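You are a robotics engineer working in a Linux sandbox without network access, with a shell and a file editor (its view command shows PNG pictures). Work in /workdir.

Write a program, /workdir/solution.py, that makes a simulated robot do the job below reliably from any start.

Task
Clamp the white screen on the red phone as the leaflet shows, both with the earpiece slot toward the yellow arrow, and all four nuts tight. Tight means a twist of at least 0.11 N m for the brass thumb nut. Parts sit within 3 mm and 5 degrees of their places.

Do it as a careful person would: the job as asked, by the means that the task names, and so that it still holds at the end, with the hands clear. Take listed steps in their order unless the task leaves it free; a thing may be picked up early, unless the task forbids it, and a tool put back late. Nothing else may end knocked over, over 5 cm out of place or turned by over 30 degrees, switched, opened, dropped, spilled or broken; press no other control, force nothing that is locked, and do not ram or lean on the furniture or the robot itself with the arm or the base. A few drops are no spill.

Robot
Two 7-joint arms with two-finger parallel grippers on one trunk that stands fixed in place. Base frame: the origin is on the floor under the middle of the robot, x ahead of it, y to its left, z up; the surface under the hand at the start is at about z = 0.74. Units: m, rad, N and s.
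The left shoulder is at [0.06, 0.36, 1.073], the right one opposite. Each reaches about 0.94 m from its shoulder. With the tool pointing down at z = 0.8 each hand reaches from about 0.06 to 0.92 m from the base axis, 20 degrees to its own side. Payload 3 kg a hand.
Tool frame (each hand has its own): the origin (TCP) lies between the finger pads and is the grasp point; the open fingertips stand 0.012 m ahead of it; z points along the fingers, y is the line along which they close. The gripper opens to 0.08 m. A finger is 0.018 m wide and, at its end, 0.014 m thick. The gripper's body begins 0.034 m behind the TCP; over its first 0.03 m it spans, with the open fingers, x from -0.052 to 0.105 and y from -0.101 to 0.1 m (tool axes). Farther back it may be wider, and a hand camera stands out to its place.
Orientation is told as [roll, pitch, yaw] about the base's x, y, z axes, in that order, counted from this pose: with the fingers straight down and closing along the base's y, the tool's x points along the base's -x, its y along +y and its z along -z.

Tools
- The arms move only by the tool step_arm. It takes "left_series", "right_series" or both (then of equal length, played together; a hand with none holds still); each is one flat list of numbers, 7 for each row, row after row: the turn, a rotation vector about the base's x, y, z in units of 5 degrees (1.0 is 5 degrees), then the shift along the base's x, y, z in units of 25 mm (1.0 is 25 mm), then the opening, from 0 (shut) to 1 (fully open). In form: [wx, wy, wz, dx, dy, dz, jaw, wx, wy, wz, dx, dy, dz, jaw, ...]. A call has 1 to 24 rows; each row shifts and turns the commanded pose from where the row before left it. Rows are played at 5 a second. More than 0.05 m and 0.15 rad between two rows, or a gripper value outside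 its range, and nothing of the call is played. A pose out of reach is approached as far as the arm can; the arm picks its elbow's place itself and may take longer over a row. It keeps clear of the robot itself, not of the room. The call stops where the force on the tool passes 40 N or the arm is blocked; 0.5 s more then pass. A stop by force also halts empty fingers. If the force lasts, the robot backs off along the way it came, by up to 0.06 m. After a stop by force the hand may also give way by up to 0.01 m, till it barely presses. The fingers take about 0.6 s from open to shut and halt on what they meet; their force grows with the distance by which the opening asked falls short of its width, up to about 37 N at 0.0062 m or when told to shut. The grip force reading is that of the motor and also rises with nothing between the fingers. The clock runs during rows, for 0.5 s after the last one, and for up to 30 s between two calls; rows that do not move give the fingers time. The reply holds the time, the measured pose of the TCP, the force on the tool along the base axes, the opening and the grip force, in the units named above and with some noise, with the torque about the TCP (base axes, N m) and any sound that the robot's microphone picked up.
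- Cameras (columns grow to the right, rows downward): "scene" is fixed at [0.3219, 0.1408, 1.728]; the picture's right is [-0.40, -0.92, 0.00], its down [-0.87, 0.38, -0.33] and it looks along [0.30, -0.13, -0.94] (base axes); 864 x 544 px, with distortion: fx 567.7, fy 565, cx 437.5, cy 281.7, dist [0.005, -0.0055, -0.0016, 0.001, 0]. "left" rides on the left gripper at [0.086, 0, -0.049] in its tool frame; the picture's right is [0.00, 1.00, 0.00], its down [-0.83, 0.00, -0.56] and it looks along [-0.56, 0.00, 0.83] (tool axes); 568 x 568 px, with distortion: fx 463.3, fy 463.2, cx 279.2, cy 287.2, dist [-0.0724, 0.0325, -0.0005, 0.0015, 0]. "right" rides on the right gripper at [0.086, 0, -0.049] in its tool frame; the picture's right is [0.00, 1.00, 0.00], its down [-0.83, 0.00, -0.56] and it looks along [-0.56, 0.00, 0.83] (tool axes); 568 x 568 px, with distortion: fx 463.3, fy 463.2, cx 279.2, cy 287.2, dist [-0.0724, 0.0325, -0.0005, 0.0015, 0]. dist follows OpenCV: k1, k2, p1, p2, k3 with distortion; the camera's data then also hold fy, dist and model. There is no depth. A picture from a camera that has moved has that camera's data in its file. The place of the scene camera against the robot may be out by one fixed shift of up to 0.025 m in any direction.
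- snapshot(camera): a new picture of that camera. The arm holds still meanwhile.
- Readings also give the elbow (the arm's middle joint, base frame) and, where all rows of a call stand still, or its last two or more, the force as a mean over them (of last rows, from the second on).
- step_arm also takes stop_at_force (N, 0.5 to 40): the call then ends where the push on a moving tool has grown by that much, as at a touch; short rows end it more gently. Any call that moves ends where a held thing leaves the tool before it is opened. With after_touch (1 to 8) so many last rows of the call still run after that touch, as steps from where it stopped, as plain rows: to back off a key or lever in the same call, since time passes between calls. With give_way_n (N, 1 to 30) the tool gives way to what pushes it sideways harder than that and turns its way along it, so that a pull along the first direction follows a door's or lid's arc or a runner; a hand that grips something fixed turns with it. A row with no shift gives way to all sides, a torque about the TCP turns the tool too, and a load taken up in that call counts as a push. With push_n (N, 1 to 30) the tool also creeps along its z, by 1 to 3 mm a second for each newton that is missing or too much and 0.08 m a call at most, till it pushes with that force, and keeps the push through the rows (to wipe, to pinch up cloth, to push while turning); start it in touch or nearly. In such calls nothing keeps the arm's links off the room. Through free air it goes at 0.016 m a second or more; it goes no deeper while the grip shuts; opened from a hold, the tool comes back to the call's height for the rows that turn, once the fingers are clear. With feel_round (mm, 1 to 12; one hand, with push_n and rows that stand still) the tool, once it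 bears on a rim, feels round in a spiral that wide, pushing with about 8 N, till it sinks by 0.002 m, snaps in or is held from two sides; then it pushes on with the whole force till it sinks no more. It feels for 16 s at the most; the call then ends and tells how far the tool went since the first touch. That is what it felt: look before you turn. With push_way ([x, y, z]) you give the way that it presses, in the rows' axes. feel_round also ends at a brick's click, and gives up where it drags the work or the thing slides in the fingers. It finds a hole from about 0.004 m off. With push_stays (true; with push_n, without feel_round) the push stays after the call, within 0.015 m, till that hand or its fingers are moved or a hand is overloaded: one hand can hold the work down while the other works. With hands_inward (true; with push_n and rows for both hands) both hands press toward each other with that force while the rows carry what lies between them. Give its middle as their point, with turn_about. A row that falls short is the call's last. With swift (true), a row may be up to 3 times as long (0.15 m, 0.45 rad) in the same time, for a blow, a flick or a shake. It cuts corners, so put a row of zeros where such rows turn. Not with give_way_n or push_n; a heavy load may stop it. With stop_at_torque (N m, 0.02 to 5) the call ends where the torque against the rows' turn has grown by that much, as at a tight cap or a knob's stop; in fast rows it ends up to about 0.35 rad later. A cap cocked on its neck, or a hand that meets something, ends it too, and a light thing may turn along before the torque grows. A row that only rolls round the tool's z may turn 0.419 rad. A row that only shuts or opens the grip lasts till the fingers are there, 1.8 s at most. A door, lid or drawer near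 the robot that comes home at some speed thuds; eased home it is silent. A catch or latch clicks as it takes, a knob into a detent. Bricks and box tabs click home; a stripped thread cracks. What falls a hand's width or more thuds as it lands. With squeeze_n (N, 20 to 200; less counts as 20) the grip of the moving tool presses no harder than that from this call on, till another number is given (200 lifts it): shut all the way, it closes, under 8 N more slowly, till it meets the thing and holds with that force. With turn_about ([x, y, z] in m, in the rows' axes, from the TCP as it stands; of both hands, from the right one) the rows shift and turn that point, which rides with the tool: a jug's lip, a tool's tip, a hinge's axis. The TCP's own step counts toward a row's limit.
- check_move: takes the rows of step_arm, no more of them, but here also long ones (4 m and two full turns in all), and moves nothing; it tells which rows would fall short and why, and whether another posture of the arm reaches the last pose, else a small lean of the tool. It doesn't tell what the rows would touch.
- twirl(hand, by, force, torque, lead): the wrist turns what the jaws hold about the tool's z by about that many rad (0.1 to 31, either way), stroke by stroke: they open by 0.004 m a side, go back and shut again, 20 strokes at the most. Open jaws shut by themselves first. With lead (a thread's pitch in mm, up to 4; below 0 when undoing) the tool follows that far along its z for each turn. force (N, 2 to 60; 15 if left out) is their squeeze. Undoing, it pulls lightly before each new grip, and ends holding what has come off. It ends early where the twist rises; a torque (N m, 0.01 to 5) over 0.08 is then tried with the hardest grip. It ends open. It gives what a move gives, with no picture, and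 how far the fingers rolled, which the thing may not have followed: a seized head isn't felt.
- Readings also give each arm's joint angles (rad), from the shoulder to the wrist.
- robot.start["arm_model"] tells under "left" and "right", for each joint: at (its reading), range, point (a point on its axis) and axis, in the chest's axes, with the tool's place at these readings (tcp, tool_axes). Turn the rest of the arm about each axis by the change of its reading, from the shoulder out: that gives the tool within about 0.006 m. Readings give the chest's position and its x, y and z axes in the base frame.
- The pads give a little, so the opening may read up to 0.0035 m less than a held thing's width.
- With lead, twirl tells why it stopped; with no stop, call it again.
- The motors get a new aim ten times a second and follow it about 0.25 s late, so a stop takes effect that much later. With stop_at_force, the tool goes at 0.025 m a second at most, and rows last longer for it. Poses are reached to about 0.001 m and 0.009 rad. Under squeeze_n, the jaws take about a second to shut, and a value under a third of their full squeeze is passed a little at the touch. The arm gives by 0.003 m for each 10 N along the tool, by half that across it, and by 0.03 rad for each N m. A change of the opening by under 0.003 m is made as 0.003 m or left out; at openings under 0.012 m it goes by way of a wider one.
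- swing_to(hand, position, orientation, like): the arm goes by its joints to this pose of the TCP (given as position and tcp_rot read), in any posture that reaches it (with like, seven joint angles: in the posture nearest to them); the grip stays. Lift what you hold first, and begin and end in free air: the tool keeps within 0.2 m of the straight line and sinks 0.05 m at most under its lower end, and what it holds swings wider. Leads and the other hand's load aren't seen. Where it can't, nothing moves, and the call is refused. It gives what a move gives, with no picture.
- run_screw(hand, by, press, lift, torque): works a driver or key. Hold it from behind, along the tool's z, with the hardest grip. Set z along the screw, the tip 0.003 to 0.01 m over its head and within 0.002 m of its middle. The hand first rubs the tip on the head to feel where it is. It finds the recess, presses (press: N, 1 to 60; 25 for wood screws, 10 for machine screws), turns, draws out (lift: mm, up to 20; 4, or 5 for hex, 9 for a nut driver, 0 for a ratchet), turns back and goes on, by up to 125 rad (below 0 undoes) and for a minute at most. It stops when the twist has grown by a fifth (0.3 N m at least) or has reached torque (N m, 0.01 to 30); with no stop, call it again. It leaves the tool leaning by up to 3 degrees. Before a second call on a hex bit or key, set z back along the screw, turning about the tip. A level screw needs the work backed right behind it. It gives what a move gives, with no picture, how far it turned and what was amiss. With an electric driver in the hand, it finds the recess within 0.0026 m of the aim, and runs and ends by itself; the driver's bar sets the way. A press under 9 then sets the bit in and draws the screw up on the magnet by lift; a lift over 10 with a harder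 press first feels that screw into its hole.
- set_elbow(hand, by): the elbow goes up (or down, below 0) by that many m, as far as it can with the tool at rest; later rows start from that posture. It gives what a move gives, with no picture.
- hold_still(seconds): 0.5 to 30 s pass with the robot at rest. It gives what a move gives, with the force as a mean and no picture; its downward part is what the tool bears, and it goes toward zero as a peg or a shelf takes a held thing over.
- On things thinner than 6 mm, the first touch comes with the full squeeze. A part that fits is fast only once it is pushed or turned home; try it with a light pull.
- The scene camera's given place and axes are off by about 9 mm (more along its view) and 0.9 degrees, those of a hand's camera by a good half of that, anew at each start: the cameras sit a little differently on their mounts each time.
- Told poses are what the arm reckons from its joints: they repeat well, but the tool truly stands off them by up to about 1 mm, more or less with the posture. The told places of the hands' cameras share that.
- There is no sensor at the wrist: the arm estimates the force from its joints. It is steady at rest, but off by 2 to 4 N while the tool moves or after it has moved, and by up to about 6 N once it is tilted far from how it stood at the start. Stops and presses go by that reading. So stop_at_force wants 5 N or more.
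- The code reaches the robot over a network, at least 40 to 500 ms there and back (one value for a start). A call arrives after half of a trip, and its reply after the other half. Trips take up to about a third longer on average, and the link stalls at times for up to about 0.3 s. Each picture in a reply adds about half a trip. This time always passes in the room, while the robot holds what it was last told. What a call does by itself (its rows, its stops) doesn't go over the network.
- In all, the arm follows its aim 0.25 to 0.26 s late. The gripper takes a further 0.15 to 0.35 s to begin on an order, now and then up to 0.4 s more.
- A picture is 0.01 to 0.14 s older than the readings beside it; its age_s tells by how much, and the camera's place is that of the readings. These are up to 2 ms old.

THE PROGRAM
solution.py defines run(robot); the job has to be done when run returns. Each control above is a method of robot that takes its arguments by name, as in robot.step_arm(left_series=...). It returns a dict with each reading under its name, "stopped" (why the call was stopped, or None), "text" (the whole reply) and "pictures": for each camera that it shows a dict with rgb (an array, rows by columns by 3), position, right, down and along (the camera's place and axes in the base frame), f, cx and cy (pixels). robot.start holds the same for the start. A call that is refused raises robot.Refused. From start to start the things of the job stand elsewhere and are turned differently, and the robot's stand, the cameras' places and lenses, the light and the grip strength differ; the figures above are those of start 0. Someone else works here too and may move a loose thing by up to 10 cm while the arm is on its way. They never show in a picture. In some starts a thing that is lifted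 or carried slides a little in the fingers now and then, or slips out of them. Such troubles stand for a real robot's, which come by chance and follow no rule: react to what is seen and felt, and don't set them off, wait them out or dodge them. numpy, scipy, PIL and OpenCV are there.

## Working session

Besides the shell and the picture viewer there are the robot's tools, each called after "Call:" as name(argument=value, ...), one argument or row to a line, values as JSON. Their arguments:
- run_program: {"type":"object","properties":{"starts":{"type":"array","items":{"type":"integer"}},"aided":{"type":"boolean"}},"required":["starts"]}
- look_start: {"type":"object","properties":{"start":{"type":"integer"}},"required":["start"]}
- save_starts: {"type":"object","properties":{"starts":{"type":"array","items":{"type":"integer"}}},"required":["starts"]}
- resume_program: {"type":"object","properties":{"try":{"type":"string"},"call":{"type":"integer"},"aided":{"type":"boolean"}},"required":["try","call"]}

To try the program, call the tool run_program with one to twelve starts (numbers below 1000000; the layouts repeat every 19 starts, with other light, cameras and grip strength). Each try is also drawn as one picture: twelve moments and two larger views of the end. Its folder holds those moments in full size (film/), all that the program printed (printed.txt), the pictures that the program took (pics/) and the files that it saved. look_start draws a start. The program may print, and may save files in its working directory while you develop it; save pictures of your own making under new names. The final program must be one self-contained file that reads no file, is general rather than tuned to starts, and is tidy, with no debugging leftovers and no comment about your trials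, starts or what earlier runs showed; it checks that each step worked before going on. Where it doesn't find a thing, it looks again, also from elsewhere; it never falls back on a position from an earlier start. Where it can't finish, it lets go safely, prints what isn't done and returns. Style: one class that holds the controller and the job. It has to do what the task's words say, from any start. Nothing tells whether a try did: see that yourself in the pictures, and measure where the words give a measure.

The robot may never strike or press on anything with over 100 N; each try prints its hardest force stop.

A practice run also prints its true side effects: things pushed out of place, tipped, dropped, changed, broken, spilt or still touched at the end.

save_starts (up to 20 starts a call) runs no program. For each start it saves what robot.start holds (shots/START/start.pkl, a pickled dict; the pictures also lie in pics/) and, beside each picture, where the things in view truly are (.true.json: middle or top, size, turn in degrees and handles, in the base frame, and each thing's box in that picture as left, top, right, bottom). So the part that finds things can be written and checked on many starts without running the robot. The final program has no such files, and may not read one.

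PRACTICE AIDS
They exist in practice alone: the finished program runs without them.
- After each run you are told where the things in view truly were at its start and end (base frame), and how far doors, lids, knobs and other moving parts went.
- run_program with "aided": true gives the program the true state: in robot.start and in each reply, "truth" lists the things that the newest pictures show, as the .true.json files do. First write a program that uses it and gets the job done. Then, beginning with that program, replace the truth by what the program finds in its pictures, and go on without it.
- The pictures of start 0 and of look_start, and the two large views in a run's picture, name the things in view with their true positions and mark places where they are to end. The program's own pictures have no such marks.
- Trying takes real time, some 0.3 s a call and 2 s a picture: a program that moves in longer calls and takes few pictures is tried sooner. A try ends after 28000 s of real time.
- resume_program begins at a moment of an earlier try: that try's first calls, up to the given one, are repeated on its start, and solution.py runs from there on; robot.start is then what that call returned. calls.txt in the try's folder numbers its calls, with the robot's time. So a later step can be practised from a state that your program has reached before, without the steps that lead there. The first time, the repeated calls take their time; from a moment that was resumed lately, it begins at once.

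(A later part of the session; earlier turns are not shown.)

View /workdir/dev/m2.png

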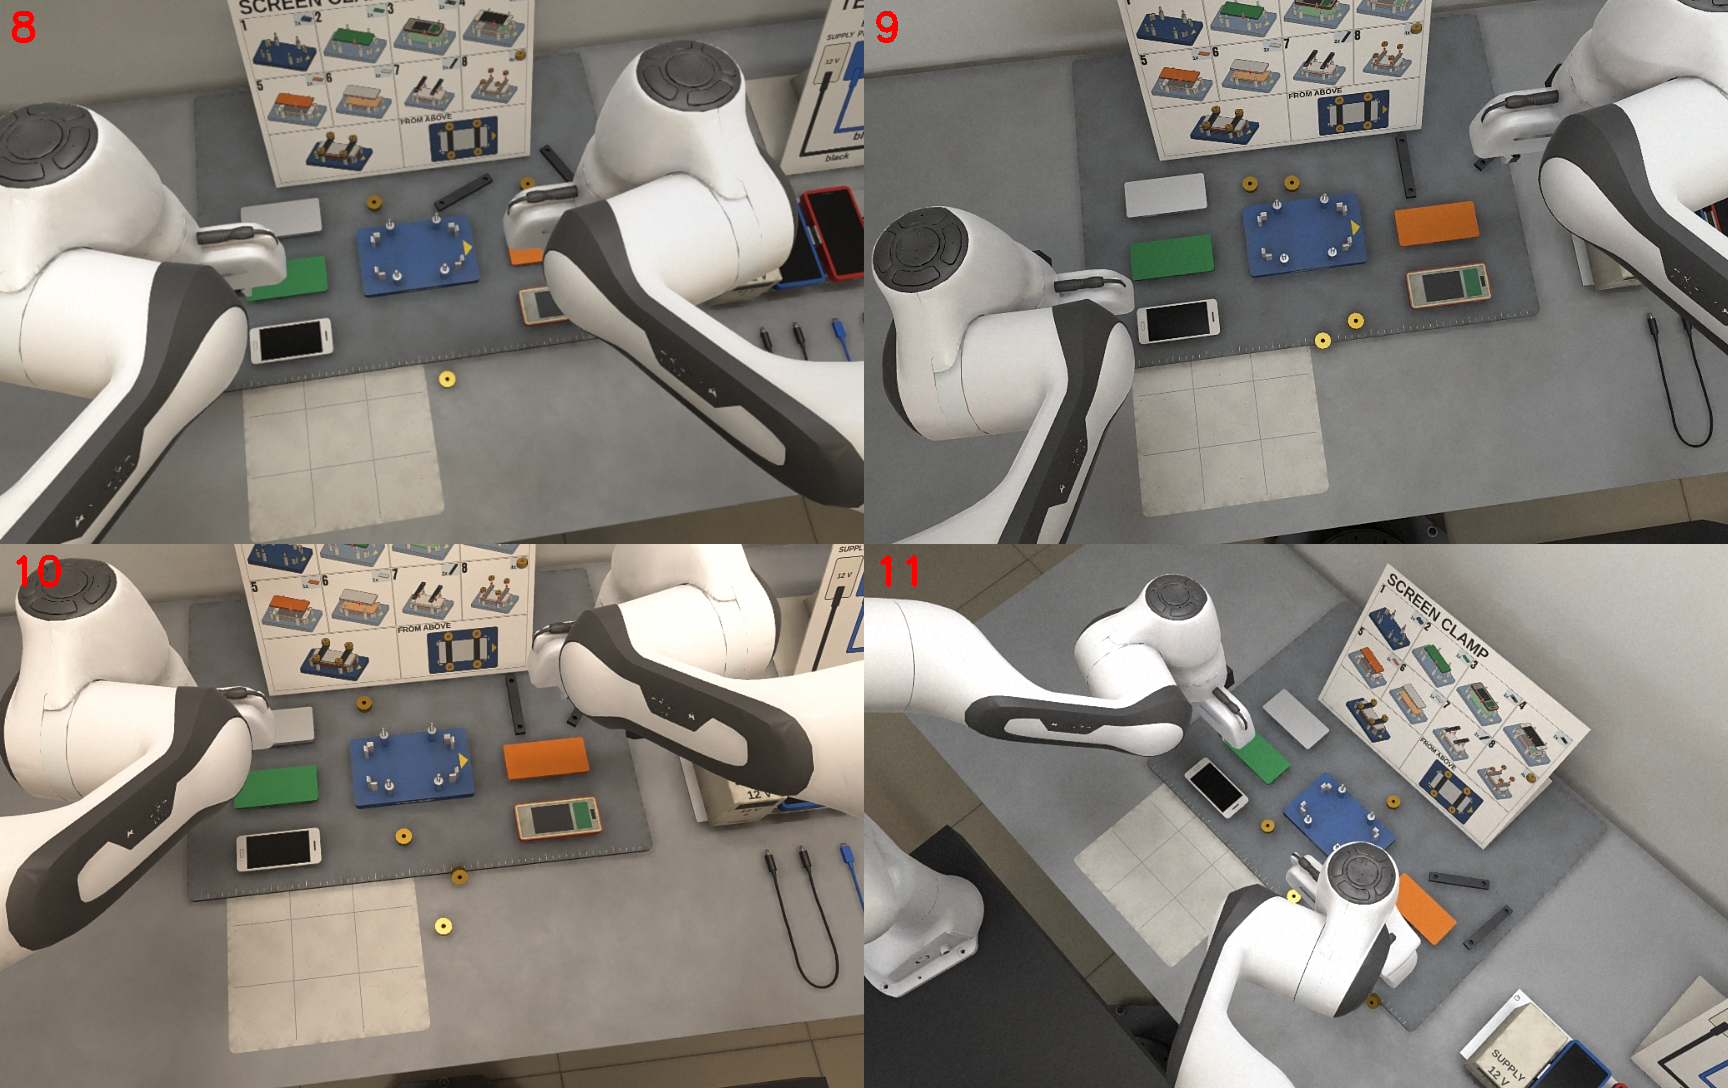

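View /workdir/dev/m3.png

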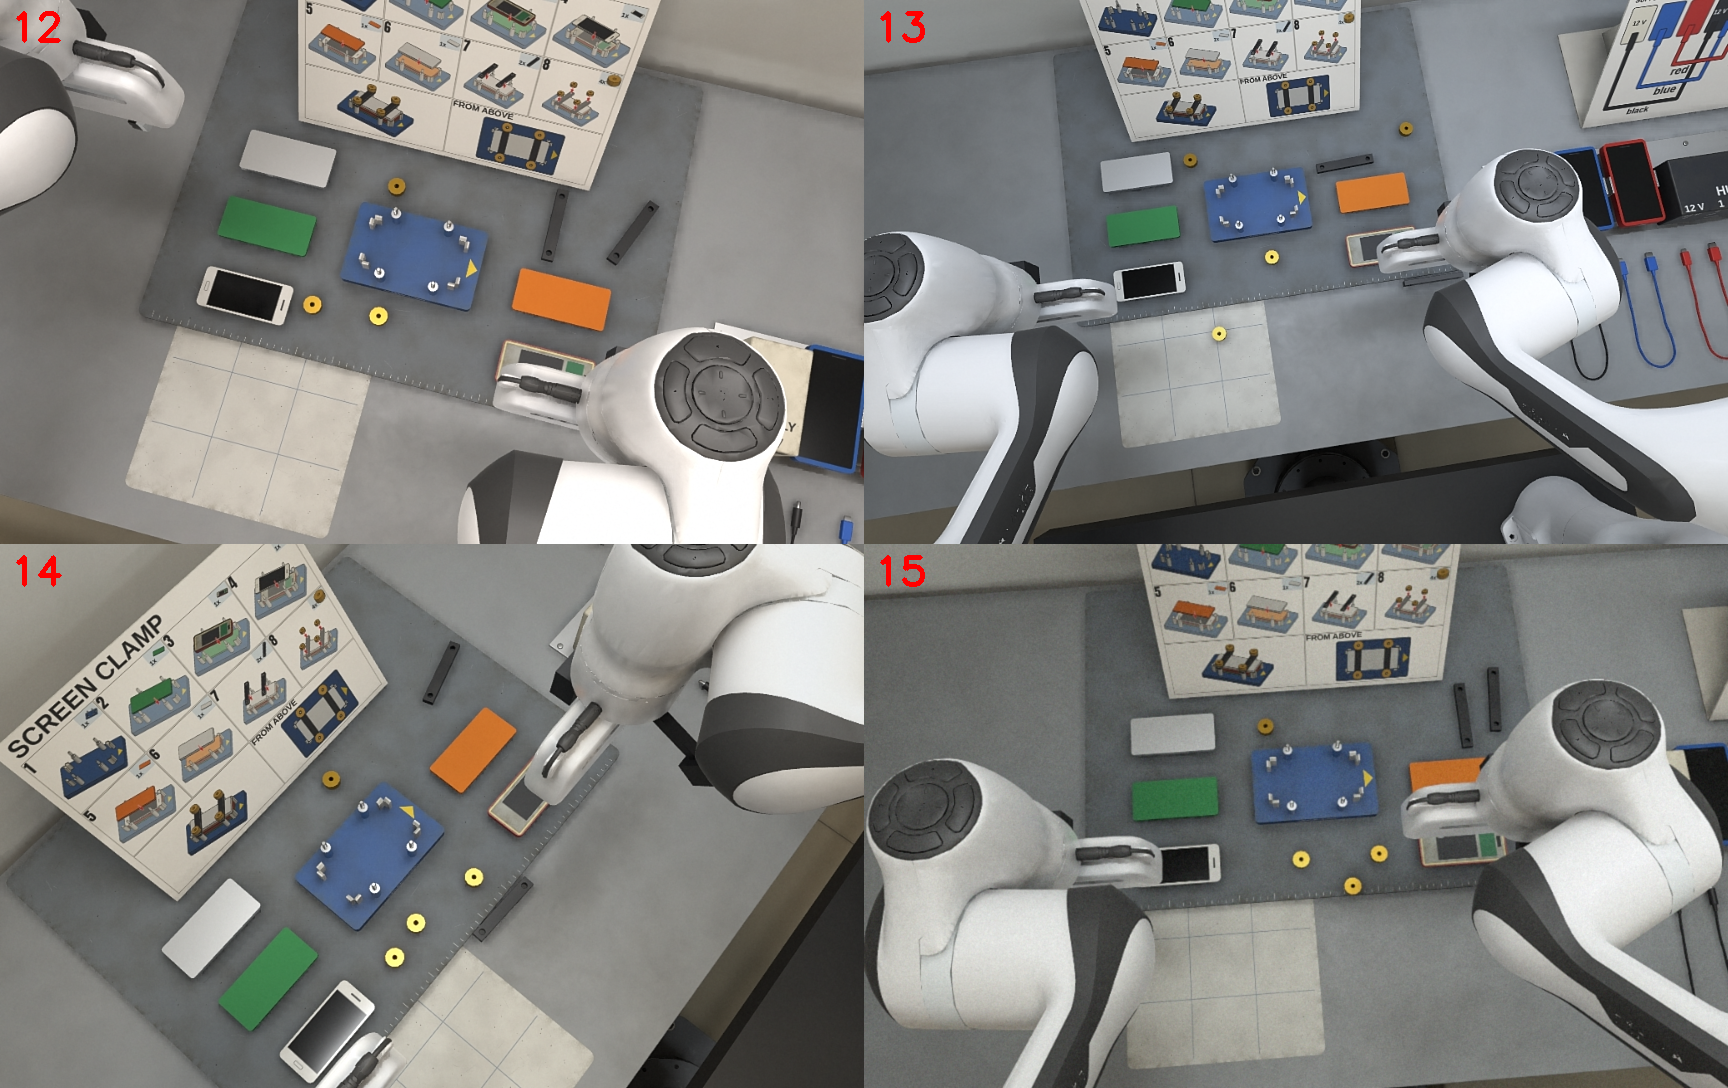

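View /workdir/dev/m4.png

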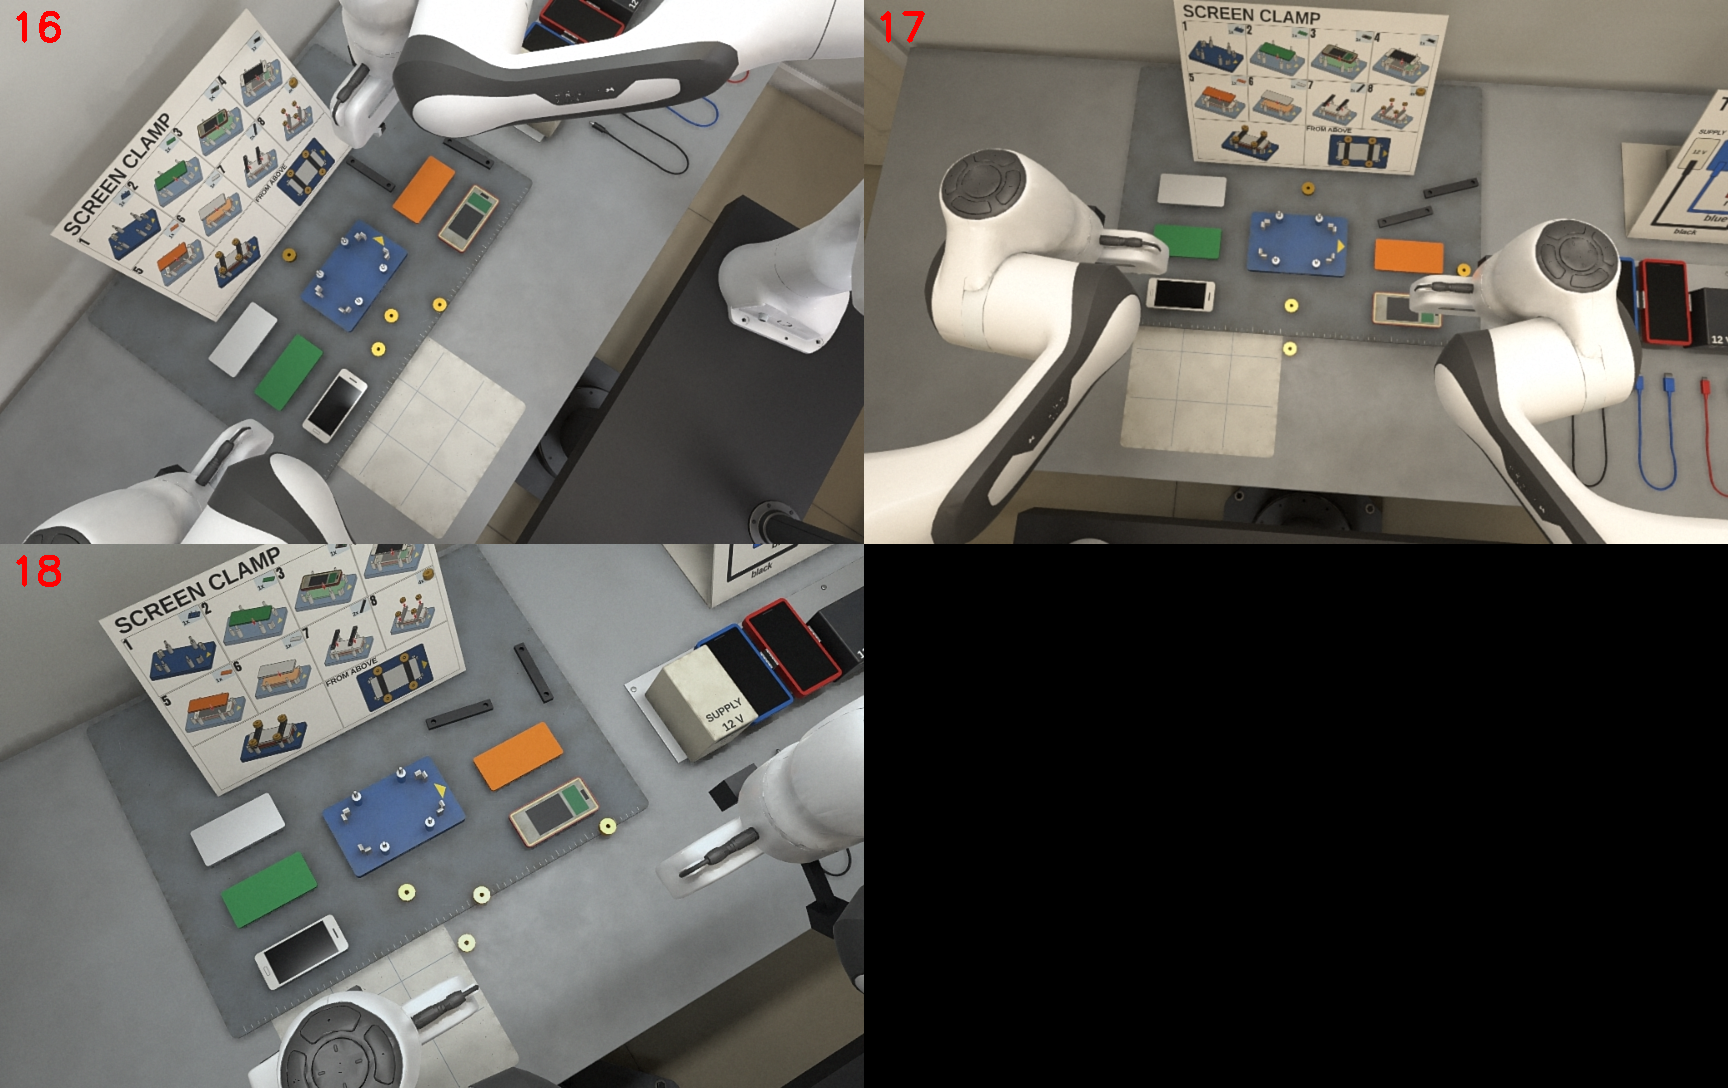

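```bash
cd /workdir; python3 -c "
import json,pickle
for s in range(19):
    th={}
    for c in ['scene','left','right']:
        for t in json.load(open(f'shots/{s}/pics/000_{c}.true.json'))['things']:
            if 'centre' not in t: print(t); continue
            th[(t['name'],tuple(t['centre']))]=t
    d=pickle.load(open(f'shots/{s}/start.pkl','rb'))
    print('==',s,d['left_position'],d['left_tcp_rot'],d['right_position'],d['right_tcp_rot'])
    cl=[t for t in th.values() if t['name']=='blue screen clamp'][0]
    print('  clamp',cl['centre'],cl.get('yaw'),cl['size'] if 'yaw' not in cl else '')
    print('  nuts',[(t['centre'],t.get('tilt')) for t in th.values() if 'nut' in t['name']])
    print('  bars',[(t['centre'],t.get('yaw'),t.get('tilt')) for t in th.values() if 'bar' in t['name']])
    print('  other',[(t['name'][:5],[round(a-b,3) for a,b in zip(t['centre'][:2],cl['centre'])],t.get('yaw')) for t in th.values() if not any(w in t['name'] for w in('nut','bar','clamp','board'))][:0], set(t['name'] for t in th.values())-{'black clamp bar','blue screen clamp','brass thumb nut','green rubber pad','grey work board','leaflet','orange rubber pad','red phone body','white phone screen','aluminium pressure plate'})
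"; cat shots/1/pics/000_scene.true.json
```

```text
== 0 [0.5285, 0.3005, 1.0587] [0.0, 0.002, 0.002] [0.5649, -0.1955, 1.0162] [0.0, 0.0, 0.0]
  clamp [0.669, 0.0, 0.777] -90.0 
  nuts [([0.571, 0.083, 0.753], 0), ([0.568, 0.01, 0.753], 0), ([0.522, -0.012, 0.753], 0), ([0.763, -0.123, 0.753], 0)]
  bars [([0.761, -0.175, 0.75], -90.0, 0), ([0.753, -0.326, 0.75], -38.0, 0)]
  other [] set()
== 1 [0.5142, 0.2962, 1.0644] [0.0, 0.003, -0.002] [0.4208, -0.5752, 0.9981] [0.0, -0.002, -0.003]
{"time_s": 0.0, "things": [{"name": "green rubber pad", "centre": [0.759, 0.355, 0.756], "size": [0.124, 0.058, 0.005], "yaw": -90.0, "tilt": 0, "foot_top_z": [0.754, 0.759], "box": [365, 221, 427, 276]}, {"name": "red phone body", "centre": [0.659, -0.055, 0.758], "size": [0.124, 0.058, 0.008], "yaw": -90.0, "tilt": 0, "foot_top_z": [0.754, 0.762], "box": [451, 403, 532, 485]}, {"name": "white phone screen", "centre": [0.659, 0.355, 0.756], "size": [0.121, 0.055, 0.003], "yaw": -90.0, "tilt": 0, "foot_top_z": [0.754, 0.757], "box": [318, 245, 377, 299]}, {"name": "orange rubber pad", "centre": [0.759, -0.055, 0.756], "size": [0.124, 0.058, 0.005], "yaw": -90.0, "tilt": 0, "foot_top_z": [0.754, 0.759], "box": [503, 371, 585, 449]}, {"name": "aluminium pressure plate", "centre": [0.859, 0.355, 0.758], "size": [0.124, 0.058, 0.008], "yaw": -90.0, "tilt": 0, "foot_top_z": [0.754, 0.762], "box": [411, 199, 473, 253]}, {"name": "black clamp bar", "centre": [0.873, -0.077, 0.75], "size": [0.016, 0.104, 0.009], "yaw": 175.0, "tilt": 0, "foot_top_z": [0.746, 0.755], "box": [584, 358, 635, 414]}, {"name": "black clamp bar", "centre": [0.818, -0.178, 0.75], "size": [0.016, 0.104, 0.009], "yaw": 177.0, "tilt": 0, "foot_top_z": [0.746, 0.755], "box": [602, 421, 659, 483]}, {"name": "brass thumb nut",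 "centre": [0.615, 0.105, 0.753], "size": [0.024, 0.024, 0.015], "yaw": 0.0, "tilt": 0, "foot_top_z": [0.746, 0.761], "box": [397, 373, 413, 390]}, {"name": "brass thumb nut", "centre": [0.863, 0.107, 0.753], "size": [0.024, 0.024, 0.015], "yaw": 28.0, "tilt": 0, "foot_top_z": [0.746, 0.761], "box": [521, 302, 536, 318]}, {"name": "brass thumb nut", "centre": [0.683, 0.232, 0.753], "size": [0.024, 0.024, 0.015], "yaw": 41.0, "tilt": 0, "foot_top_z": [0.746, 0.761], "box": [390, 302, 404, 317]}, {"name": "brass thumb nut", "centre": [0.58, -0.004, 0.751], "size": [0.024, 0.024, 0.015], "yaw": 95.0, "tilt": 90, "foot_top_z": [0.735, 0.767], "box": [416, 438, 433, 456]}, {"name": "red lead", "centre": [0.452, -0.612, 0.742], "corners": [[0.385, -0.593, 0.742], [0.383, -0.633, 0.742], [0.539, -0.638, 0.744], [0.539, -0.586, 0.744]], "top_z": 0.744}, {"name": "blue lead", "centre": [0.453, -0.496, 0.742], "corners": [[0.39, -0.476, 0.742], [0.388, -0.518, 0.742], [0.539, -0.522, 0.744], [0.539, -0.47, 0.744]], "top_z": 0.744}, {"name": "red slim plug", "centre": [0.557, -0.586, 0.744], "size": [0.012, 0.008, 0.04], "yaw": -90.0, "tilt": 90, "foot_top_z": [0.74, 0.748]}, {"name": "blue wide plug", "centre": [0.558, -0.522, 0.744], "size": [0.016, 0.009, 0.042], "yaw": -90.0, "tilt": 90, "foot_top_z": [0.74, 0.749]}, {"name": "red wide plug", "centre": [0.558, -0.638, 0.744], "size": [0.016, 0.009, 0.042], "yaw": -90.0, "tilt": 90, "foot_top_z": [0.74, 0.749]}]}Traceback (most recent call last):
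  File "<string>", line 11, in <module>
    cl=[t for t in th.values() if t['name']=='blue screen clamp'][0]
       ~~~~~~~~~~~~~~~~~~~~~~~~~~~~~~~~~~~~~~~~~~~~~~~~~~~~~~~~~~^^^
IndexError: list index out of range
```

```bash
cd /workdir; python3 -c "
import json,pickle
for s in range(19):
    th={}
    for c in ['scene','left','right']:
        for t in json.load(open(f'shots/{s}/pics/000_{c}.true.json'))['things']:
            th[(t['name'],tuple(t['centre']))]=t
    d=pickle.load(open(f'shots/{s}/start.pkl','rb'))
    print('==',s,d['left_position'],d['left_tcp_rot'],d['right_position'],d['right_tcp_rot'])
    print('  ',[(t['name'][:6],t['centre'],t.get('yaw')) for t in th.values() if t['name'] in('blue screen clamp','orange rubber pad','green rubber pad')])
    print('  nuts',[(t['centre'],t.get('tilt')) for t in th.values() if 'nut' in t['name']])
    print('  bars',[(t['centre'],t.get('yaw'),t.get('tilt')) for t in th.values() if 'bar' in t['name']])
"; python3 -c "
import json
for c in ['left','right']:
  for t in json.load(open(f'/workdir/shots/18/pics/000_{c}.true.json'))['things']+json.load(open(f'/workdir/shots/18/pics/000_scene.true.json'))['things']:
    if c=='left' and 'nut' not in t['name']: print(t)
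"
```

```text
== 0 [0.5285, 0.3005, 1.0587] [0.0, 0.002, 0.002] [0.5649, -0.1955, 1.0162] [0.0, 0.0, 0.0]
   [('green ', [0.659, 0.205, 0.756], -90.0), ('orange', [0.659, -0.205, 0.756], -90.0), ('blue s', [0.669, 0.0, 0.777], -90.0)]
  nuts [([0.571, 0.083, 0.753], 0), ([0.568, 0.01, 0.753], 0), ([0.522, -0.012, 0.753], 0), ([0.763, -0.123, 0.753], 0)]
  bars [([0.761, -0.175, 0.75], -90.0, 0), ([0.753, -0.326, 0.75], -38.0, 0)]
== 1 [0.5142, 0.2962, 1.0644] [0.0, 0.003, -0.002] [0.4208, -0.5752, 0.9981] [0.0, -0.002, -0.003]
   [('green ', [0.759, 0.355, 0.756], -90.0), ('orange', [0.759, -0.055, 0.756], -90.0)]
  nuts [([0.615, 0.105, 0.753], 0), ([0.863, 0.107, 0.753], 0), ([0.683, 0.232, 0.753], 0), ([0.58, -0.004, 0.751], 90)]
  bars [([0.873, -0.077, 0.75], 175.0, 0), ([0.818, -0.178, 0.75], 177.0, 0)]
== 2 [0.5886, 0.2592, 1.0783] [0.0, -0.002, 0.0] [0.6021, -0.1663, 1.0272] [-0.002, 0.0, 0.0]
   [('green ', [0.659, 0.255, 0.756], -90.0), ('orange', [0.659, -0.155, 0.756], -90.0), ('blue s', [0.669, 0.05, 0.777], -90.0)]
  nuts [([0.773, 0.093, 0.753], 0), ([0.486, 0.042, 0.75], 41), ([0.556, 0.087, 0.753], 0), ([0.79, -0.236, 0.754], 0)]
  bars [([0.684, -0.274, 0.75], -90.0, 0), ([0.489, -0.224, 0.748], 12.0, 13), ([0.458, -0.454, 0.745], -90.0, 90)]
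== 3 [0.4917, 0.3194, 1.0811] [0.0, 0.0, 0.002] [0.5498, -0.1099, 1.0769] [0.0, 0.0, 0.0]
   [('green ', [0.659, 0.305, 0.756], -90.0), ('orange', [0.659, -0.105, 0.756], -90.0), ('blue s', [0.669, 0.1, 0.777], -90.0)]
  nuts [([0.753, 0.105, 0.753], 0), ([0.571, 0.159, 0.753], 0), ([0.754, 0.054, 0.753], 0), ([0.492, -0.117, 0.75], 41)]
  bars [([0.761, -0.075, 0.75], -90.0, 0), ([0.731, -0.167, 0.75], -23.0, 0)]
== 4 [0.4959, 0.2554, 1.0469] [0.0, 0.0, 0.0] [0.5221, -0.1653, 1.0456] [0.0, 0.0, 0.0]
   [('green ', [0.659, 0.205, 0.756], -90.0), ('orange', [0.659, -0.205, 0.756], -90.0), ('blue s', [0.669, 0.0, 0.777], -90.0)]
  nuts [([0.416, -0.05, 0.747], 0), ([0.768, 0.045, 0.753], 0), ([0.593, 0.118, 0.753], 0), ([0.492, -0.124, 0.75], 41)]
  bars [([0.781, -0.074, 0.75], 168.0, 0), ([0.811, -0.31, 0.75], -144.0, 0)]
== 5 [0.5702, 0.2819, 1.0403] [0.0, 0.0, 0.0] [0.5042, -0.186, 1.0237] [0.0, 0.0, 0.0]
   [('green ', [0.709, 0.205, 0.756], -90.0), ('orange', [0.709, -0.205, 0.756], -90.0), ('blue s', [0.719, 0.0, 0.777], -90.0)]
  nuts [([0.632, 0.084, 0.753], 0), ([0.604, 0.028, 0.753], 0), ([0.528, 0.001, 0.747], 0), ([0.823, -0.248, 0.753], 0)]
  bars [([0.898, -0.282, 0.75], -169.0, 0), ([0.78, -0.31, 0.75], -98.0, 0), ([0.508, -0.504, 0.745], -90.0, 90)]
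== 6 [0.5144, 0.3322, 0.9902] [0.0, 0.0, 0.0] [0.5051, -0.1573, 1.0824] [0.0, 0.0, 0.0]
   [('green ', [0.659, 0.255, 0.756], -90.0), ('orange', [0.659, -0.155, 0.756], -90.0), ('blue s', [0.669, 0.05, 0.777], -90.0)]
  nuts [([0.5, 0.032, 0.753], 0), ([0.779, 0.145, 0.753], 0), ([0.781, 0.064, 0.753], 0), ([0.743, -0.074, 0.753], 0)]
  bars [([0.77, -0.254, 0.75], -104.0, 0), ([0.761, -0.185, 0.75], -90.0, 0)]
== 7 [0.6253, 0.2832, 1.0782] [0.0, 0.002, 0.002] [0.5317, -0.1892, 1.0228] [0.0, 0.0, 0.002]
   [('green ', [0.659, 0.205, 0.756], -90.0), ('orange', [0.659, -0.205, 0.756], -90.0), ('blue s', [0.669, 0.0, 0.777], -90.0)]
  nuts [([0.554, 0.084, 0.753], 0), ([0.781, 0.102, 0.753], 0), ([0.481, -0.049, 0.747], 0), ([0.7, -0.297, 0.753], 0)]
  bars [([0.761, -0.175, 0.75], -90.0, 0), ([0.814, -0.279, 0.75], -169.0, 0)]
== 8 [0.5261, 0.1892, 1.0906] [0.0, 0.0, 0.0] [0.537, -0.2269, 1.0646] [0.0, 0.0, 0.0]
   [('green ', [0.659, 0.155, 0.756], -90.0), ('orange', [0.659, -0.255, 0.756], -90.0), ('blue s', [0.669, -0.05, 0.777], -90.0)]
  nuts [([0.68, 0.253, 0.753], 0), ([0.768, 0.006, 0.753], 0), ([0.468, -0.066, 0.747], 0), ([0.765, -0.244, 0.753], 0)]
  bars [([0.77, -0.14, 0.75], 24.0, 0), ([0.787, -0.309, 0.75], 117.0, 0)]
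== 9 [0.5387, 0.3562, 1.0059] [0.0, 0.0, 0.002] [0.6311, -0.2079, 1.095] [0.002, 0.0, 0.0]
   [('green ', [0.659, 0.255, 0.756], -90.0), ('orange', [0.659, -0.155, 0.756], -90.0), ('blue s', [0.669, 0.05, 0.777], -90.0)]
  nuts [([0.501, 0.045, 0.753], 0), ([0.761, 0.123, 0.753], 0), ([0.754, 0.058, 0.753], 0), ([0.524, -0.008, 0.753], 0)]
  bars [([0.761, -0.125, 0.75], -90.0, 0), ([0.775, -0.28, 0.75], -144.0, 0)]
== 10 [0.5829, 0.2447, 1.0148] [0.0, 0.003, 0.0] [0.6324, -0.2366, 1.001] [-0.002, 0.0, 0.002]
   [('green ', [0.659, 0.205, 0.756], -90.0), ('orange', [0.659, -0.205, 0.756], -90.0), ('blue s', [0.669, 0.0, 0.777], -90.0)]
  nuts [([0.557, 0.023, 0.753], 0), ([0.493, -0.05, 0.75], 45), ([0.419, -0.018, 0.747], 0), ([0.786, 0.062, 0.753], 0)]
  bars [([0.761, -0.175, 0.75], -90.0, 0), ([0.758, -0.288, 0.75], -127.0, 0), ([0.458, -0.504, 0.745], -90.0, 90), ([0.458, -0.556, 0.745], -90.0, 90)]
== 11 [0.5774, 0.2129, 1.0064] [0.0, 0.0, 0.0] [0.4926, -0.1721, 1.0126] [-0.002, 0.001, 0.002]
   [('green ', [0.659, 0.205, 0.756], -90.0), ('orange', [0.659, -0.205, 0.756], -90.0), ('blue s', [0.669, 0.0, 0.777], -90.0)]
  nuts [([0.519, -0.041, 0.753], 0), ([0.575, 0.085, 0.753], 0), ([0.77, -0.038, 0.753], 0), ([0.493, -0.26, 0.751], 51)]
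  bars [([0.722, -0.309, 0.75], 86.0, 0), ([0.748, -0.219, 0.75], 37.0, 0)]
== 12 [0.6486, 0.2469, 1.0937] [-0.002, 0.0, 0.0] [0.488, -0.2762, 1.0564] [0.0, 0.002, -0.002]
   [('green ', [0.659, 0.155, 0.756], -90.0), ('orange', [0.659, -0.255, 0.756], -90.0), ('blue s', [0.669, -0.05, 0.777], -90.0)]
  nuts [([0.569, 0.064, 0.753], 0), ([0.758, -0.001, 0.753], 0), ([0.576, -0.025, 0.753], 0), ([0.579, -0.36, 0.753], 0)]
  bars [([0.761, -0.225, 0.75], -90.0, 0), ([0.777, -0.331, 0.75], -113.0, 0)]
== 13 [0.4762, 0.319, 1.0331] [0.002, 0.0, -0.004] [0.4849, -0.1946, 0.9889] [0.0, -0.001, 0.002]
   [('green ', [0.659, 0.255, 0.756], -90.0), ('orange', [0.659, -0.155, 0.756], -90.0), ('blue s', [0.669, 0.05, 0.777], -90.0)]
  nuts [([0.768, 0.158, 0.753], 0), ([0.451, 0.148, 0.747], 0), ([0.569, 0.039, 0.753], 0), ([0.769, -0.236, 0.753], 0)]
  bars [([0.723, -0.116, 0.75], -177.0, 0), ([0.489, -0.234, 0.748], 178.0, 90)]
== 14 [0.4637, 0.3155, 1.0699] [0.0, -0.005, 0.002] [0.5018, -0.12, 1.0738] [0.0, 0.0, 0.0]
   [('green ', [0.659, 0.255, 0.756], -90.0), ('orange', [0.659, -0.155, 0.756], -90.0), ('blue s', [0.669, 0.05, 0.777], -90.0)]
  nuts [([0.554, 0.134, 0.753], 0), ([0.562, 0.083, 0.753], 0), ([0.78, 0.005, 0.753], 0), ([0.543, -0.012, 0.753], 0)]
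  bars [([0.773, -0.223, 0.75], -163.0, 0), ([0.488, -0.006, 0.744], -3.0, 0)]
== 15 [0.4955, 0.3185, 1.0298] [-0.002, 0.002, 0.003] [0.5267, -0.1196, 1.018] [-0.002, -0.002, 0.0]
   [('green ', [0.659, 0.255, 0.756], -90.0), ('orange', [0.659, -0.155, 0.756], -90.0), ('blue s', [0.669, 0.05, 0.777], -90.0)]
  nuts [([0.762, 0.116, 0.753], 0), ([0.554, 0.078, 0.753], 0), ([0.51, 0.008, 0.753], 0), ([0.554, -0.034, 0.753], 0)]
  bars [([0.784, -0.236, 0.75], 85.0, 0), ([0.761, -0.185, 0.75], -90.0, 0)]
== 16 [0.5653, 0.375, 1.0475] [0.0, 0.0, 0.0] [0.6787, -0.1391, 1.0803] [0.0, -0.001, 0.002]
   [('green ', [0.659, 0.255, 0.756], -90.0), ('orange', [0.659, -0.155, 0.756], -90.0), ('blue s', [0.669, 0.05, 0.777], -90.0)]
  nuts [([0.554, 0.134, 0.753], 0), ([0.57, 0.073, 0.753], 0), ([0.511, 0.008, 0.753], 0), ([0.787, 0.088, 0.753], 0)]
  bars [([0.761, -0.125, 0.75], -90.0, 0), ([0.634, -0.266, 0.75], 94.0, 0)]
== 17 [0.5407, 0.2991, 1.0528] [0.002, 0.0, -0.002] [0.5203, -0.2052, 1.0247] [0.0, 0.0, 0.0]
   [('green ', [0.659, 0.255, 0.756], -90.0), ('orange', [0.659, -0.155, 0.756], -90.0), ('blue s', [0.669, 0.05, 0.777], -90.0)]
  nuts [([0.552, 0.053, 0.753], 0), ([0.475, 0.05, 0.747], 0), ([0.778, 0.038, 0.753], 0), ([0.639, -0.255, 0.753], 0)]
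  bars [([0.737, -0.147, 0.75], -161.0, 0), ([0.8, -0.231, 0.75], 18.0, 0)]
== 18 [0.4995, 0.2534, 1.0479] [0.0, 0.0, -0.002] [0.494, -0.1421, 1.082] [0.0, 0.002, 0.0]
   [('green ', [0.759, 0.305, 0.756], -90.0), ('orange', [0.759, -0.105, 0.756], -90.0), ('blue s', [0.769, 0.1, 0.777], -90.0)]
  nuts [([0.66, 0.139, 0.753], 0), ([0.605, 0.049, 0.753], 0), ([0.558, 0.101, 0.747], 0), ([0.602, -0.161, 0.753], 0)]
  bars [([0.867, -0.199, 0.75], -94.0, 0), ([0.862, -0.064, 0.75], 170.0, 0), ([0.558, -0.404, 0.745], -90.0, 90)]
{'name': 'green rubber pad', 'centre': [0.759, 0.305, 0.756], 'size': [0.124, 0.058, 0.005], 'yaw': -90.0, 'tilt': 0, 'foot_top_z': [0.754, 0.759], 'box': [269, 348, 394, 394]}
{'name': 'red phone body', 'centre': [0.659, -0.105, 0.758], 'size': [0.124, 0.058, 0.008], 'yaw': -90.0, 'tilt': 0, 'foot_top_z': [0.754, 0.762]}
{'name': 'white phone screen', 'centre': [0.659, 0.305, 0.756], 'size': [0.121, 0.055, 0.003], 'yaw': -90.0, 'tilt': 0, 'foot_top_z': [0.754, 0.757], 'box': [269, 264, 406, 317]}
{'name': 'orange rubber pad', 'centre': [0.759, -0.105, 0.756], 'size': [0.124, 0.058, 0.005], 'yaw': -90.0, 'tilt': 0, 'foot_top_z': [0.754, 0.759], 'box': [-14, 350, 9, 393]}
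{'name': 'aluminium pressure plate', 'centre': [0.859, 0.305, 0.758], 'size': [0.124, 0.058, 0.008], 'yaw': -90.0, 'tilt': 0, 'foot_top_z': [0.754, 0.762], 'box': [272, 414, 383, 453]}
{'name': 'black clamp bar', 'centre': [0.867, -0.199, 0.75], 'size': [0.016, 0.104, 0.009], 'yaw': -94.0, 'tilt': 0, 'foot_top_z': [0.746, 0.755]}
{'name': 'black clamp bar', 'centre': [0.862, -0.064, 0.75], 'size': [0.016, 0.104, 0.009], 'yaw': 170.0, 'tilt': 0, 'foot_top_z': [0.746, 0.755], 'box': [-13, 419, 3, 434]}
{'name': 'blue screen clamp', 'centre': [0.769, 0.1, 0.777], 'size': [0.18, 0.112, 0.062], 'yaw': -90.0, 'tilt': 0, 'foot_top_z': [0.746, 0.808], 'box': [35, 330, 225, 447]}
{'name': 'black barrel plug', 'centre': [0.558, -0.404, 0.745], 'size': [0.011, 0.011, 0.042], 'yaw': -90.0, 'tilt': 90, 'foot_top_z': [0.74, 0.751]}
{'name': 'black lead', 'centre': [0.452, -0.43, 0.742], 'corners': [[0.384, -0.41, 0.742], [0.384, -0.445, 0.742], [0.539, -0.456, 0.745], [0.539, -0.404, 0.745]], 'top_z': 0.745}
{'name': 'green rubber pad', 'centre': [0.759, 0.305, 0.756], 'size': [0.124, 0.058, 0.005], 'yaw': -90.0, 'tilt': 0, 'foot_top_z': [0.754, 0.759], 'box': [221, 307, 318, 384]}
{'name': 'red phone body', 'centre': [0.659, -0.105, 0.758], 'size': [0.124, 0.058, 0.008], 'yaw': -90.0, 'tilt': 0, 'foot_top_z': [0.754, 0.762], 'box': [508, 233, 599, 304]}
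{'name': 'white phone screen', 'centre': [0.659, 0.305, 0.756], 'size': [0.121, 0.055, 0.003], 'yaw': -90.0, 'tilt': 0, 'foot_top_z': [0.754, 0.757], 'box': [255, 370, 348, 446]}
{'name': 'orange rubber pad', 'centre': [0.759, -0.105, 0.756], 'size': [0.124, 0.058, 0.005], 'yaw': -90.0, 'tilt': 0, 'foot_top_z': [0.754, 0.759], 'box': [473, 178, 563, 248]}
{'name': 'aluminium pressure plate', 'centre': [0.859, 0.305, 0.758], 'size': [0.124, 0.058, 0.008], 'yaw': -90.0, 'tilt': 0, 'foot_top_z': [0.754, 0.762], 'box': [191, 249, 286, 323]}
{'name': 'black clamp bar', 'centre': [0.867, -0.199, 0.75], 'size': [0.016, 0.104, 0.009], 'yaw': -94.0, 'tilt': 0, 'foot_top_z': [0.746, 0.755], 'box': [513, 98, 554, 160]}
{'name': 'black clamp bar', 'centre': [0.862, -0.064, 0.75], 'size': [0.016, 0.104, 0.009], 'yaw': 170.0, 'tilt': 0, 'foot_top_z': [0.746, 0.755], 'box': [426, 155, 493, 186]}
{'name': 'blue screen clamp', 'centre': [0.769, 0.1, 0.777], 'size': [0.18, 0.112, 0.062], 'yaw': -90.0, 'tilt': 0, 'foot_top_z': [0.746, 0.808], 'box': [322, 212, 466, 334]}
{'name': 'black barrel plug', 'centre': [0.558, -0.404, 0.745], 'size': [0.011, 0.011, 0.042], 'yaw': -90.0, 'tilt': 90, 'foot_top_z': [0.74, 0.751]}
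{'name': 'black lead', 'centre': [0.452, -0.43, 0.742], 'corners': [[0.384, -0.41, 0.742], [0.384, -0.445, 0.742], [0.539, -0.456, 0.745], [0.539, -0.404, 0.745]], 'top_z': 0.745, 'box': [822, 304, 851, 332]}
```

```bash
cd /workdir; cat > solution.py <<'EOF'
import numpy as np, time, os, sys, pickle
from scipy.spatial.transform import Rotation as Rot
R0=np.diag([-1.,1,-1])
def ori(yaw=0,pitch=0,roll=0):
    return Rot.from_euler('xyz',[roll,pitch,yaw]).as_matrix()@R0
class B:
    def __init__(s,r):
        s.r=r; s.last=r.start
    def pose(s,h):
        return np.array(s.last[h+'_position']),Rot.from_euler('xyz',s.last[h+'_tcp_rot']).as_matrix()@R0
    def go(s,h,p,R,jaw=1,**k):
        p0,Ra=s.pose(h)
        d=np.array(p)-p0; w=Rot.from_matrix(R@Ra.T).as_rotvec()
        n=int(max(np.ceil(np.linalg.norm(d)/.04),np.ceil(np.linalg.norm(w)/.13),1))
        row=list(w/n/np.radians(5))+list(d/n/.025)+[jaw]
        t=time.time()
        s.last=s.r.step_arm(**{h+'_series':row*n},**k)
        print('go',h,p,time.time()-t,list(s.last.get('pictures',{}).keys()),s.last['text'])
    def snap(s,c):
        t=time.time()
        o=s.r.snapshot(camera=c); print('snap',time.time()-t,o.keys(),o['text'])
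def run(robot):
    print(os.getcwd(),os.listdir('.'),sys.path,[a for a in dir(robot)])
    b=B(robot)
    b.go('left',[.5,.4,1.05],ori())
    b.go('right',[.66,-.1,1.0],ori(0,-.6)); b.snap('right')
    b.go('right',[.70,.1,.98],ori(0,-.6)); b.snap('right')
    b.go('right',[.72,-.08,.9],ori(0,-.5)); b.snap('right')
    b.go('right',[.67,0,.9],ori(0,0)); b.snap('right')
    b.go('right',[.67,0,.85],ori(0,0)); b.snap('right')
    b.go('right',[.67,0,.86],ori(np.pi/2,0)); b.snap('right')
    b.snap('scene')
    b.go('right',[.56,-.205,.84],ori(np.pi/2,0)); b.snap('right')
    b.go('right',[.56,-.205,.84],ori(0,0)); b.snap('right')
    b.go('left',[.56,.205,.84],ori(0,0)); b.snap('left')
EOF
```

```text
(no output)
```

Call:
run_program(
  starts=[0],
  aided=true,
)

```text
start 0: the program ran to its end; ended at 28 s after 20 calls; force stops 0; side effects: none; picture: runs/002_start0/film.png
truly, at the start (base frame, m): green rubber pad middle [0.659, 0.205, 0.756], turned -90.0 degrees; red phone body middle [0.559, -0.205, 0.758], turned -90.0 degrees; white phone screen middle [0.559, 0.205, 0.756], turned -90.0 degrees; orange rubber pad middle [0.659, -0.205, 0.756], turned -90.0 degrees; aluminium pressure plate middle [0.759, 0.205, 0.758], turned -90.0 degrees; black clamp bar middle [0.761, -0.175, 0.75], turned -90.0 degrees; black clamp bar middle [0.753, -0.326, 0.75], turned -38.0 degrees; brass thumb nut middle [0.571, 0.083, 0.753], turned 161.0 degrees; brass thumb nut middle [0.568, 0.01, 0.753], turned -2.0 degrees; brass thumb nut middle [0.522, -0.012, 0.753], turned 63.0 degrees; brass thumb nut middle [0.763, -0.123, 0.753], turned -165.0 degrees; blue screen clamp middle [0.669, 0.0, 0.777], turned -90.0 degrees; grey work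 board middle [0.759, 0.0, 0.747], turned -90.0 degrees; leaflet middle [0.918, 0.0, 0.879], turned -90.0 degrees
truly, at the end (base frame, m): green rubber pad middle [0.659, 0.205, 0.756], turned -90.0 degrees; red phone body middle [0.559, -0.205, 0.758], turned -90.0 degrees; white phone screen middle [0.559, 0.205, 0.756], turned -90.0 degrees; orange rubber pad middle [0.659, -0.205, 0.756], turned -90.0 degrees; aluminium pressure plate middle [0.759, 0.205, 0.758], turned -90.0 degrees; black clamp bar middle [0.761, -0.175, 0.75], turned -90.0 degrees; black clamp bar middle [0.753, -0.326, 0.75], turned -38.0 degrees; brass thumb nut middle [0.571, 0.083, 0.753], turned 161.0 degrees; brass thumb nut middle [0.568, 0.01, 0.753], turned -2.0 degrees; brass thumb nut middle [0.522, -0.012, 0.753], turned 63.0 degrees; brass thumb nut middle [0.763, -0.123, 0.753], turned -165.0 degrees; blue screen clamp middle [0.669, 0.0, 0.777], turned -90.0 degrees; grey work board middle [0.759, 0.0, 0.747], turned -90.0 degrees; black lead middle [0.352, -0.53, 0.742]; leaflet middle [0.918, 0.0, 0.879], turned -90.0 degrees
, -0.009, 0.99, -0.082]
left_elbow: [0.047, 0.362, 1.399]
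right_position: [0.5597, -0.2046, 0.8403]
right_tcp_rot: [-0.002, 0.0, 1.573]
right_ft_force: [1.6, -0.2, 0.7]
right_moment: [0.1, 0.36, -0.02]
right_finger_gap: 0.08
right_finger_force: 0.0
right_joint angles: [-0.398, 0.424, 0.66, 2.297, -0.496, 0.557, -0.923]
right_elbow: [0.254, -0.387, 1.3339]
right joints allow a turn about the tool's z of: [4.014, -3.142]
chest position: [0.0001, 0.0003, 1.0729]
chest axes: [[1.0, -0.0001, -0.0001], [0.0001, 1.0, -0.0002], [0.0001, 0.0002, 1.0]]
snap 0.7479286193847656 dict_keys(['stopped', 'text', 'taken', 'truth', 'pictures']) taken
go right [0.56, -0.205, 0.84] 1.8163321018218994 [] t: 24.1
left_position: [0.4998, 0.3997, 1.0498]
left_tcp_rot: [0.0, 0.002, 0.002]
left_ft_force: [-0.4, -1.2, -0.7]
left_moment: [-0.07, 0.15, -0.15]
left_finger_gap: 0.08
left_finger_force: 0.0
left_joint angles: [-0.059, -0.293, -0.03, 2.447, -0.009, 0.99, -0.082]
left_elbow: [0.047, 0.362, 1.399]
right_position: [0.5597, -0.2049, 0.8396]
right_tcp_rot: [0.009, -0.002, -0.005]
right_ft_force: [1.1, -1.1, -0.2]
right_moment: [0.08, 0.29, -0.02]
right_finger_gap: 0.08
right_finger_force: 0.0
right_joint angles: [-0.087, 0.354, 0.365, 2.314, -0.241, 0.503, 0.473]
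right_elbow: [0.244, -0.3467, 1.3431]
right joints allow a turn about the tool's z of: [2.443, -4.712]
chest position: [-0.0, -0.0, 1.0729]
chest axes: [[1.0, 0.0, 0.0], [0.0, 1.0, 0.0001], [0.0, -0.0001, 1.0]]
snap 0.8177793025970459 dict_keys(['stopped', 'text', 'taken', 'truth', 'pictures']) taken
go left [0.56, 0.205, 0.84] 1.3839404582977295 [] t: 27.2
left_position: [0.5596, 0.2056, 0.8402]
left_tcp_rot: [0.0, 0.0, -0.003]
left_ft_force: [-0.8, 0.5, -0.9]
left_moment: [-0.13, -0.15, -0.07]
left_finger_gap: 0.08
left_finger_force: 0.1
left_joint angles: [0.155, 0.332, 0.136, 2.316, -0.094, 0.499, 0.363]
left_elbow: [0.2359, 0.3211, 1.345]
right_position: [0.5596, -0.2049, 0.8397]
right_tcp_rot: [0.009, -0.002, -0.001]
right_ft_force: [1.3, -0.5, 1.0]
right_moment: [0.01, 0.26, -0.05]
right_finger_gap: 0.08
right_finger_force: 0.1
right_joint angles: [-0.089, 0.354, 0.365, 2.314, -0.243, 0.504, 0.469]
right_elbow: [0.244, -0.3467, 1.3431]
left joints allow a turn about the tool's z of: [4.712, -2.443]
chest position: [-0.0002, 0.0002, 1.0729]
chest axes: [[1.0, -0.0001, 0.0002], [0.0001, 1.0, -0.0001], [-0.0002, 0.0001, 1.0]]
snap 0.6722338199615479 dict_keys(['stopped', 'text', 'taken', 'truth', 'pictures']) taken
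```

```bash
cd /workdir; ls -R runs/002_start0; cat runs/002_start0/calls.txt; head -c 2500 runs/002_start0/printed.txt; grep -E "^go|right_position|right_tcp" runs/002_start0/printed.txt
```

```text
runs/002_start0:
calls.txt
film
film.png
pics
printed.txt
solution.py

runs/002_start0/film:
00_0s.png
01_6s.png
02_6s.png
03_11s.png
04_11s.png
05_17s.png
06_17s.png
07_18s.png
08_18s.png
09_24s.png
10_24s.png
11_28s.png

runs/002_start0/pics:
000_left.json
000_left.png
000_right.json
000_right.png
000_scene.json
000_scene.png
003_right.json
003_right.png
006_right.json
006_right.png
008_right.json
008_right.png
010_right.json
010_right.png
013_right.json
013_right.png
016_right.json
016_right.png
017_scene.json
017_scene.png
019_right.json
019_right.png
022_right.json
022_right.png
024_left.json
024_left.png
1 1.4 s step_arm
2 3.3 s step_arm
3 3.7 s snapshot
4 6.1 s step_arm
5 6.5 s snapshot
6 8.6 s step_arm
7 9.0 s snapshot
8 10.8 s step_arm
9 11.2 s snapshot
10 12.7 s step_arm
11 13.1 s snapshot
12 16.8 s step_arm
13 17.2 s snapshot
14 17.8 s snapshot
15 20.0 s step_arm
16 20.4 s snapshot
17 24.1 s step_arm
18 24.5 s snapshot
19 27.2 s step_arm
20 27.6 s snapshot
go left [0.5, 0.4, 1.05] 0.6677157878875732 [] t: 1.4
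left_position: [0.4998, 0.3998, 1.0498]
left_tcp_rot: [-0.003, 0.0, 0.002]
left_ft_force: [-0.7, -2.1, -0.1]
left_moment: [0.25, -0.14, 0.04]
left_finger_gap: 0.08
left_finger_force: 0.0
left_joint angles: [-0.059, -0.295, -0.031, 2.447, -0.007, 0.988, -0.086]
left_elbow: [0.0473, 0.3619, 1.3991]
right_position: [0.5649, -0.1956, 1.0161]
right_tcp_rot: [0.0, 0.0, 0.0]
right_ft_force: [1.6, -0.2, 1.3]
right_moment: [0.01, 0.16, -0.03]
right_finger_gap: 0.08
right_finger_force: 0.1
right_joint angles: [0.237, 0.014, 0.077, 2.203, -0.002, 0.927, 0.316]
right_elbow: [0.142, -0.333, 1.3881]
left joints allow a turn about the tool's z of: [3.665, -2.269]
chest position: [-0.0, -0.0001, 1.0729]
chest axes: [[1.0, 0.0, 0.0], [0.0, 1.0, 0.0001], [0.0, -0.0001, 1.0]]
go right [0.66, -0.1, 1.0] 0.8863875865936279 [] t: 3.3
left_position: [0.4999, 0.3994, 1.0499]
left_tcp_rot: [0.0, 0.0, 0.002]
left_ft_force: [-1.4, -0.2, 0.4]
left_moment: [0.0, -0.32, -0.07]
left_finger_gap: 0.08
left_finger_force: 0.1
left_joint angles: [-0.059, -0.293, -0.03, 2.445, -0.009, 0.99, -0.08]
left_elbow: [0.048, 0.362, 1.3988]
right_position: [0.6592, -0.0995, 1.001]
right_tcp_rot: [0.001, -0.602, -0.005]
right_ft_force: [0.0, -0.7, 2.0]
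right_moment: [0.06, 0.13, 0.0]
right_finger_gap: 0.08
right_finger_force: 0.1
right_joint angles: [0.421, 0.236, -0.033, 2.119, -0.773, 0.305, 1.084]
right_elbow: [0.2021, -0.2999, 1.361]
right joints allow a turn about the tool's z of: [1.047, -4.887]
chest position: [-0.0003, -0.0, 1.0729]
chest go left [0.5, 0.4, 1.05] 0.6677157878875732 [] t: 1.4
right_position: [0.5649, -0.1956, 1.0161]
right_tcp_rot: [0.0, 0.0, 0.0]
go right [0.66, -0.1, 1.0] 0.8863875865936279 [] t: 3.3
right_position: [0.6592, -0.0995, 1.001]
right_tcp_rot: [0.001, -0.602, -0.005]
go right [0.7, 0.1, 0.98] 1.1493995189666748 [] t: 6.1
right_position: [0.7005, 0.0997, 0.9791]
right_tcp_rot: [-0.002, -0.595, 0.003]
go right [0.72, -0.08, 0.9] 0.9993040561676025 [] t: 8.6
right_position: [0.7199, -0.0794, 0.9001]
right_tcp_rot: [0.007, -0.506, 0.005]
go right [0.67, 0, 0.9] 0.8827071189880371 [] t: 10.8
right_position: [0.6702, -0.0013, 0.9004]
right_tcp_rot: [-0.009, 0.002, -0.005]
go right [0.67, 0, 0.85] 0.8243827819824219 [] t: 12.7
right_position: [0.6701, 0.0003, 0.8503]
right_tcp_rot: [0.0, -0.002, 0.002]
go right [0.67, 0, 0.86] 1.778660774230957 [] t: 16.8
right_position: [0.6704, 0.0001, 0.8591]
right_tcp_rot: [-0.002, 0.003, 1.571]
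go right [0.56, -0.205, 0.84] 1.2260053157806396 [] t: 20.0
right_position: [0.5597, -0.2046, 0.8403]
right_tcp_rot: [-0.002, 0.0, 1.573]
go right [0.56, -0.205, 0.84] 1.8163321018218994 [] t: 24.1
right_position: [0.5597, -0.2049, 0.8396]
right_tcp_rot: [0.009, -0.002, -0.005]
go left [0.56, 0.205, 0.84] 1.3839404582977295 [] t: 27.2
right_position: [0.5596, -0.2049, 0.8397]
right_tcp_rot: [0.009, -0.002, -0.001]
```

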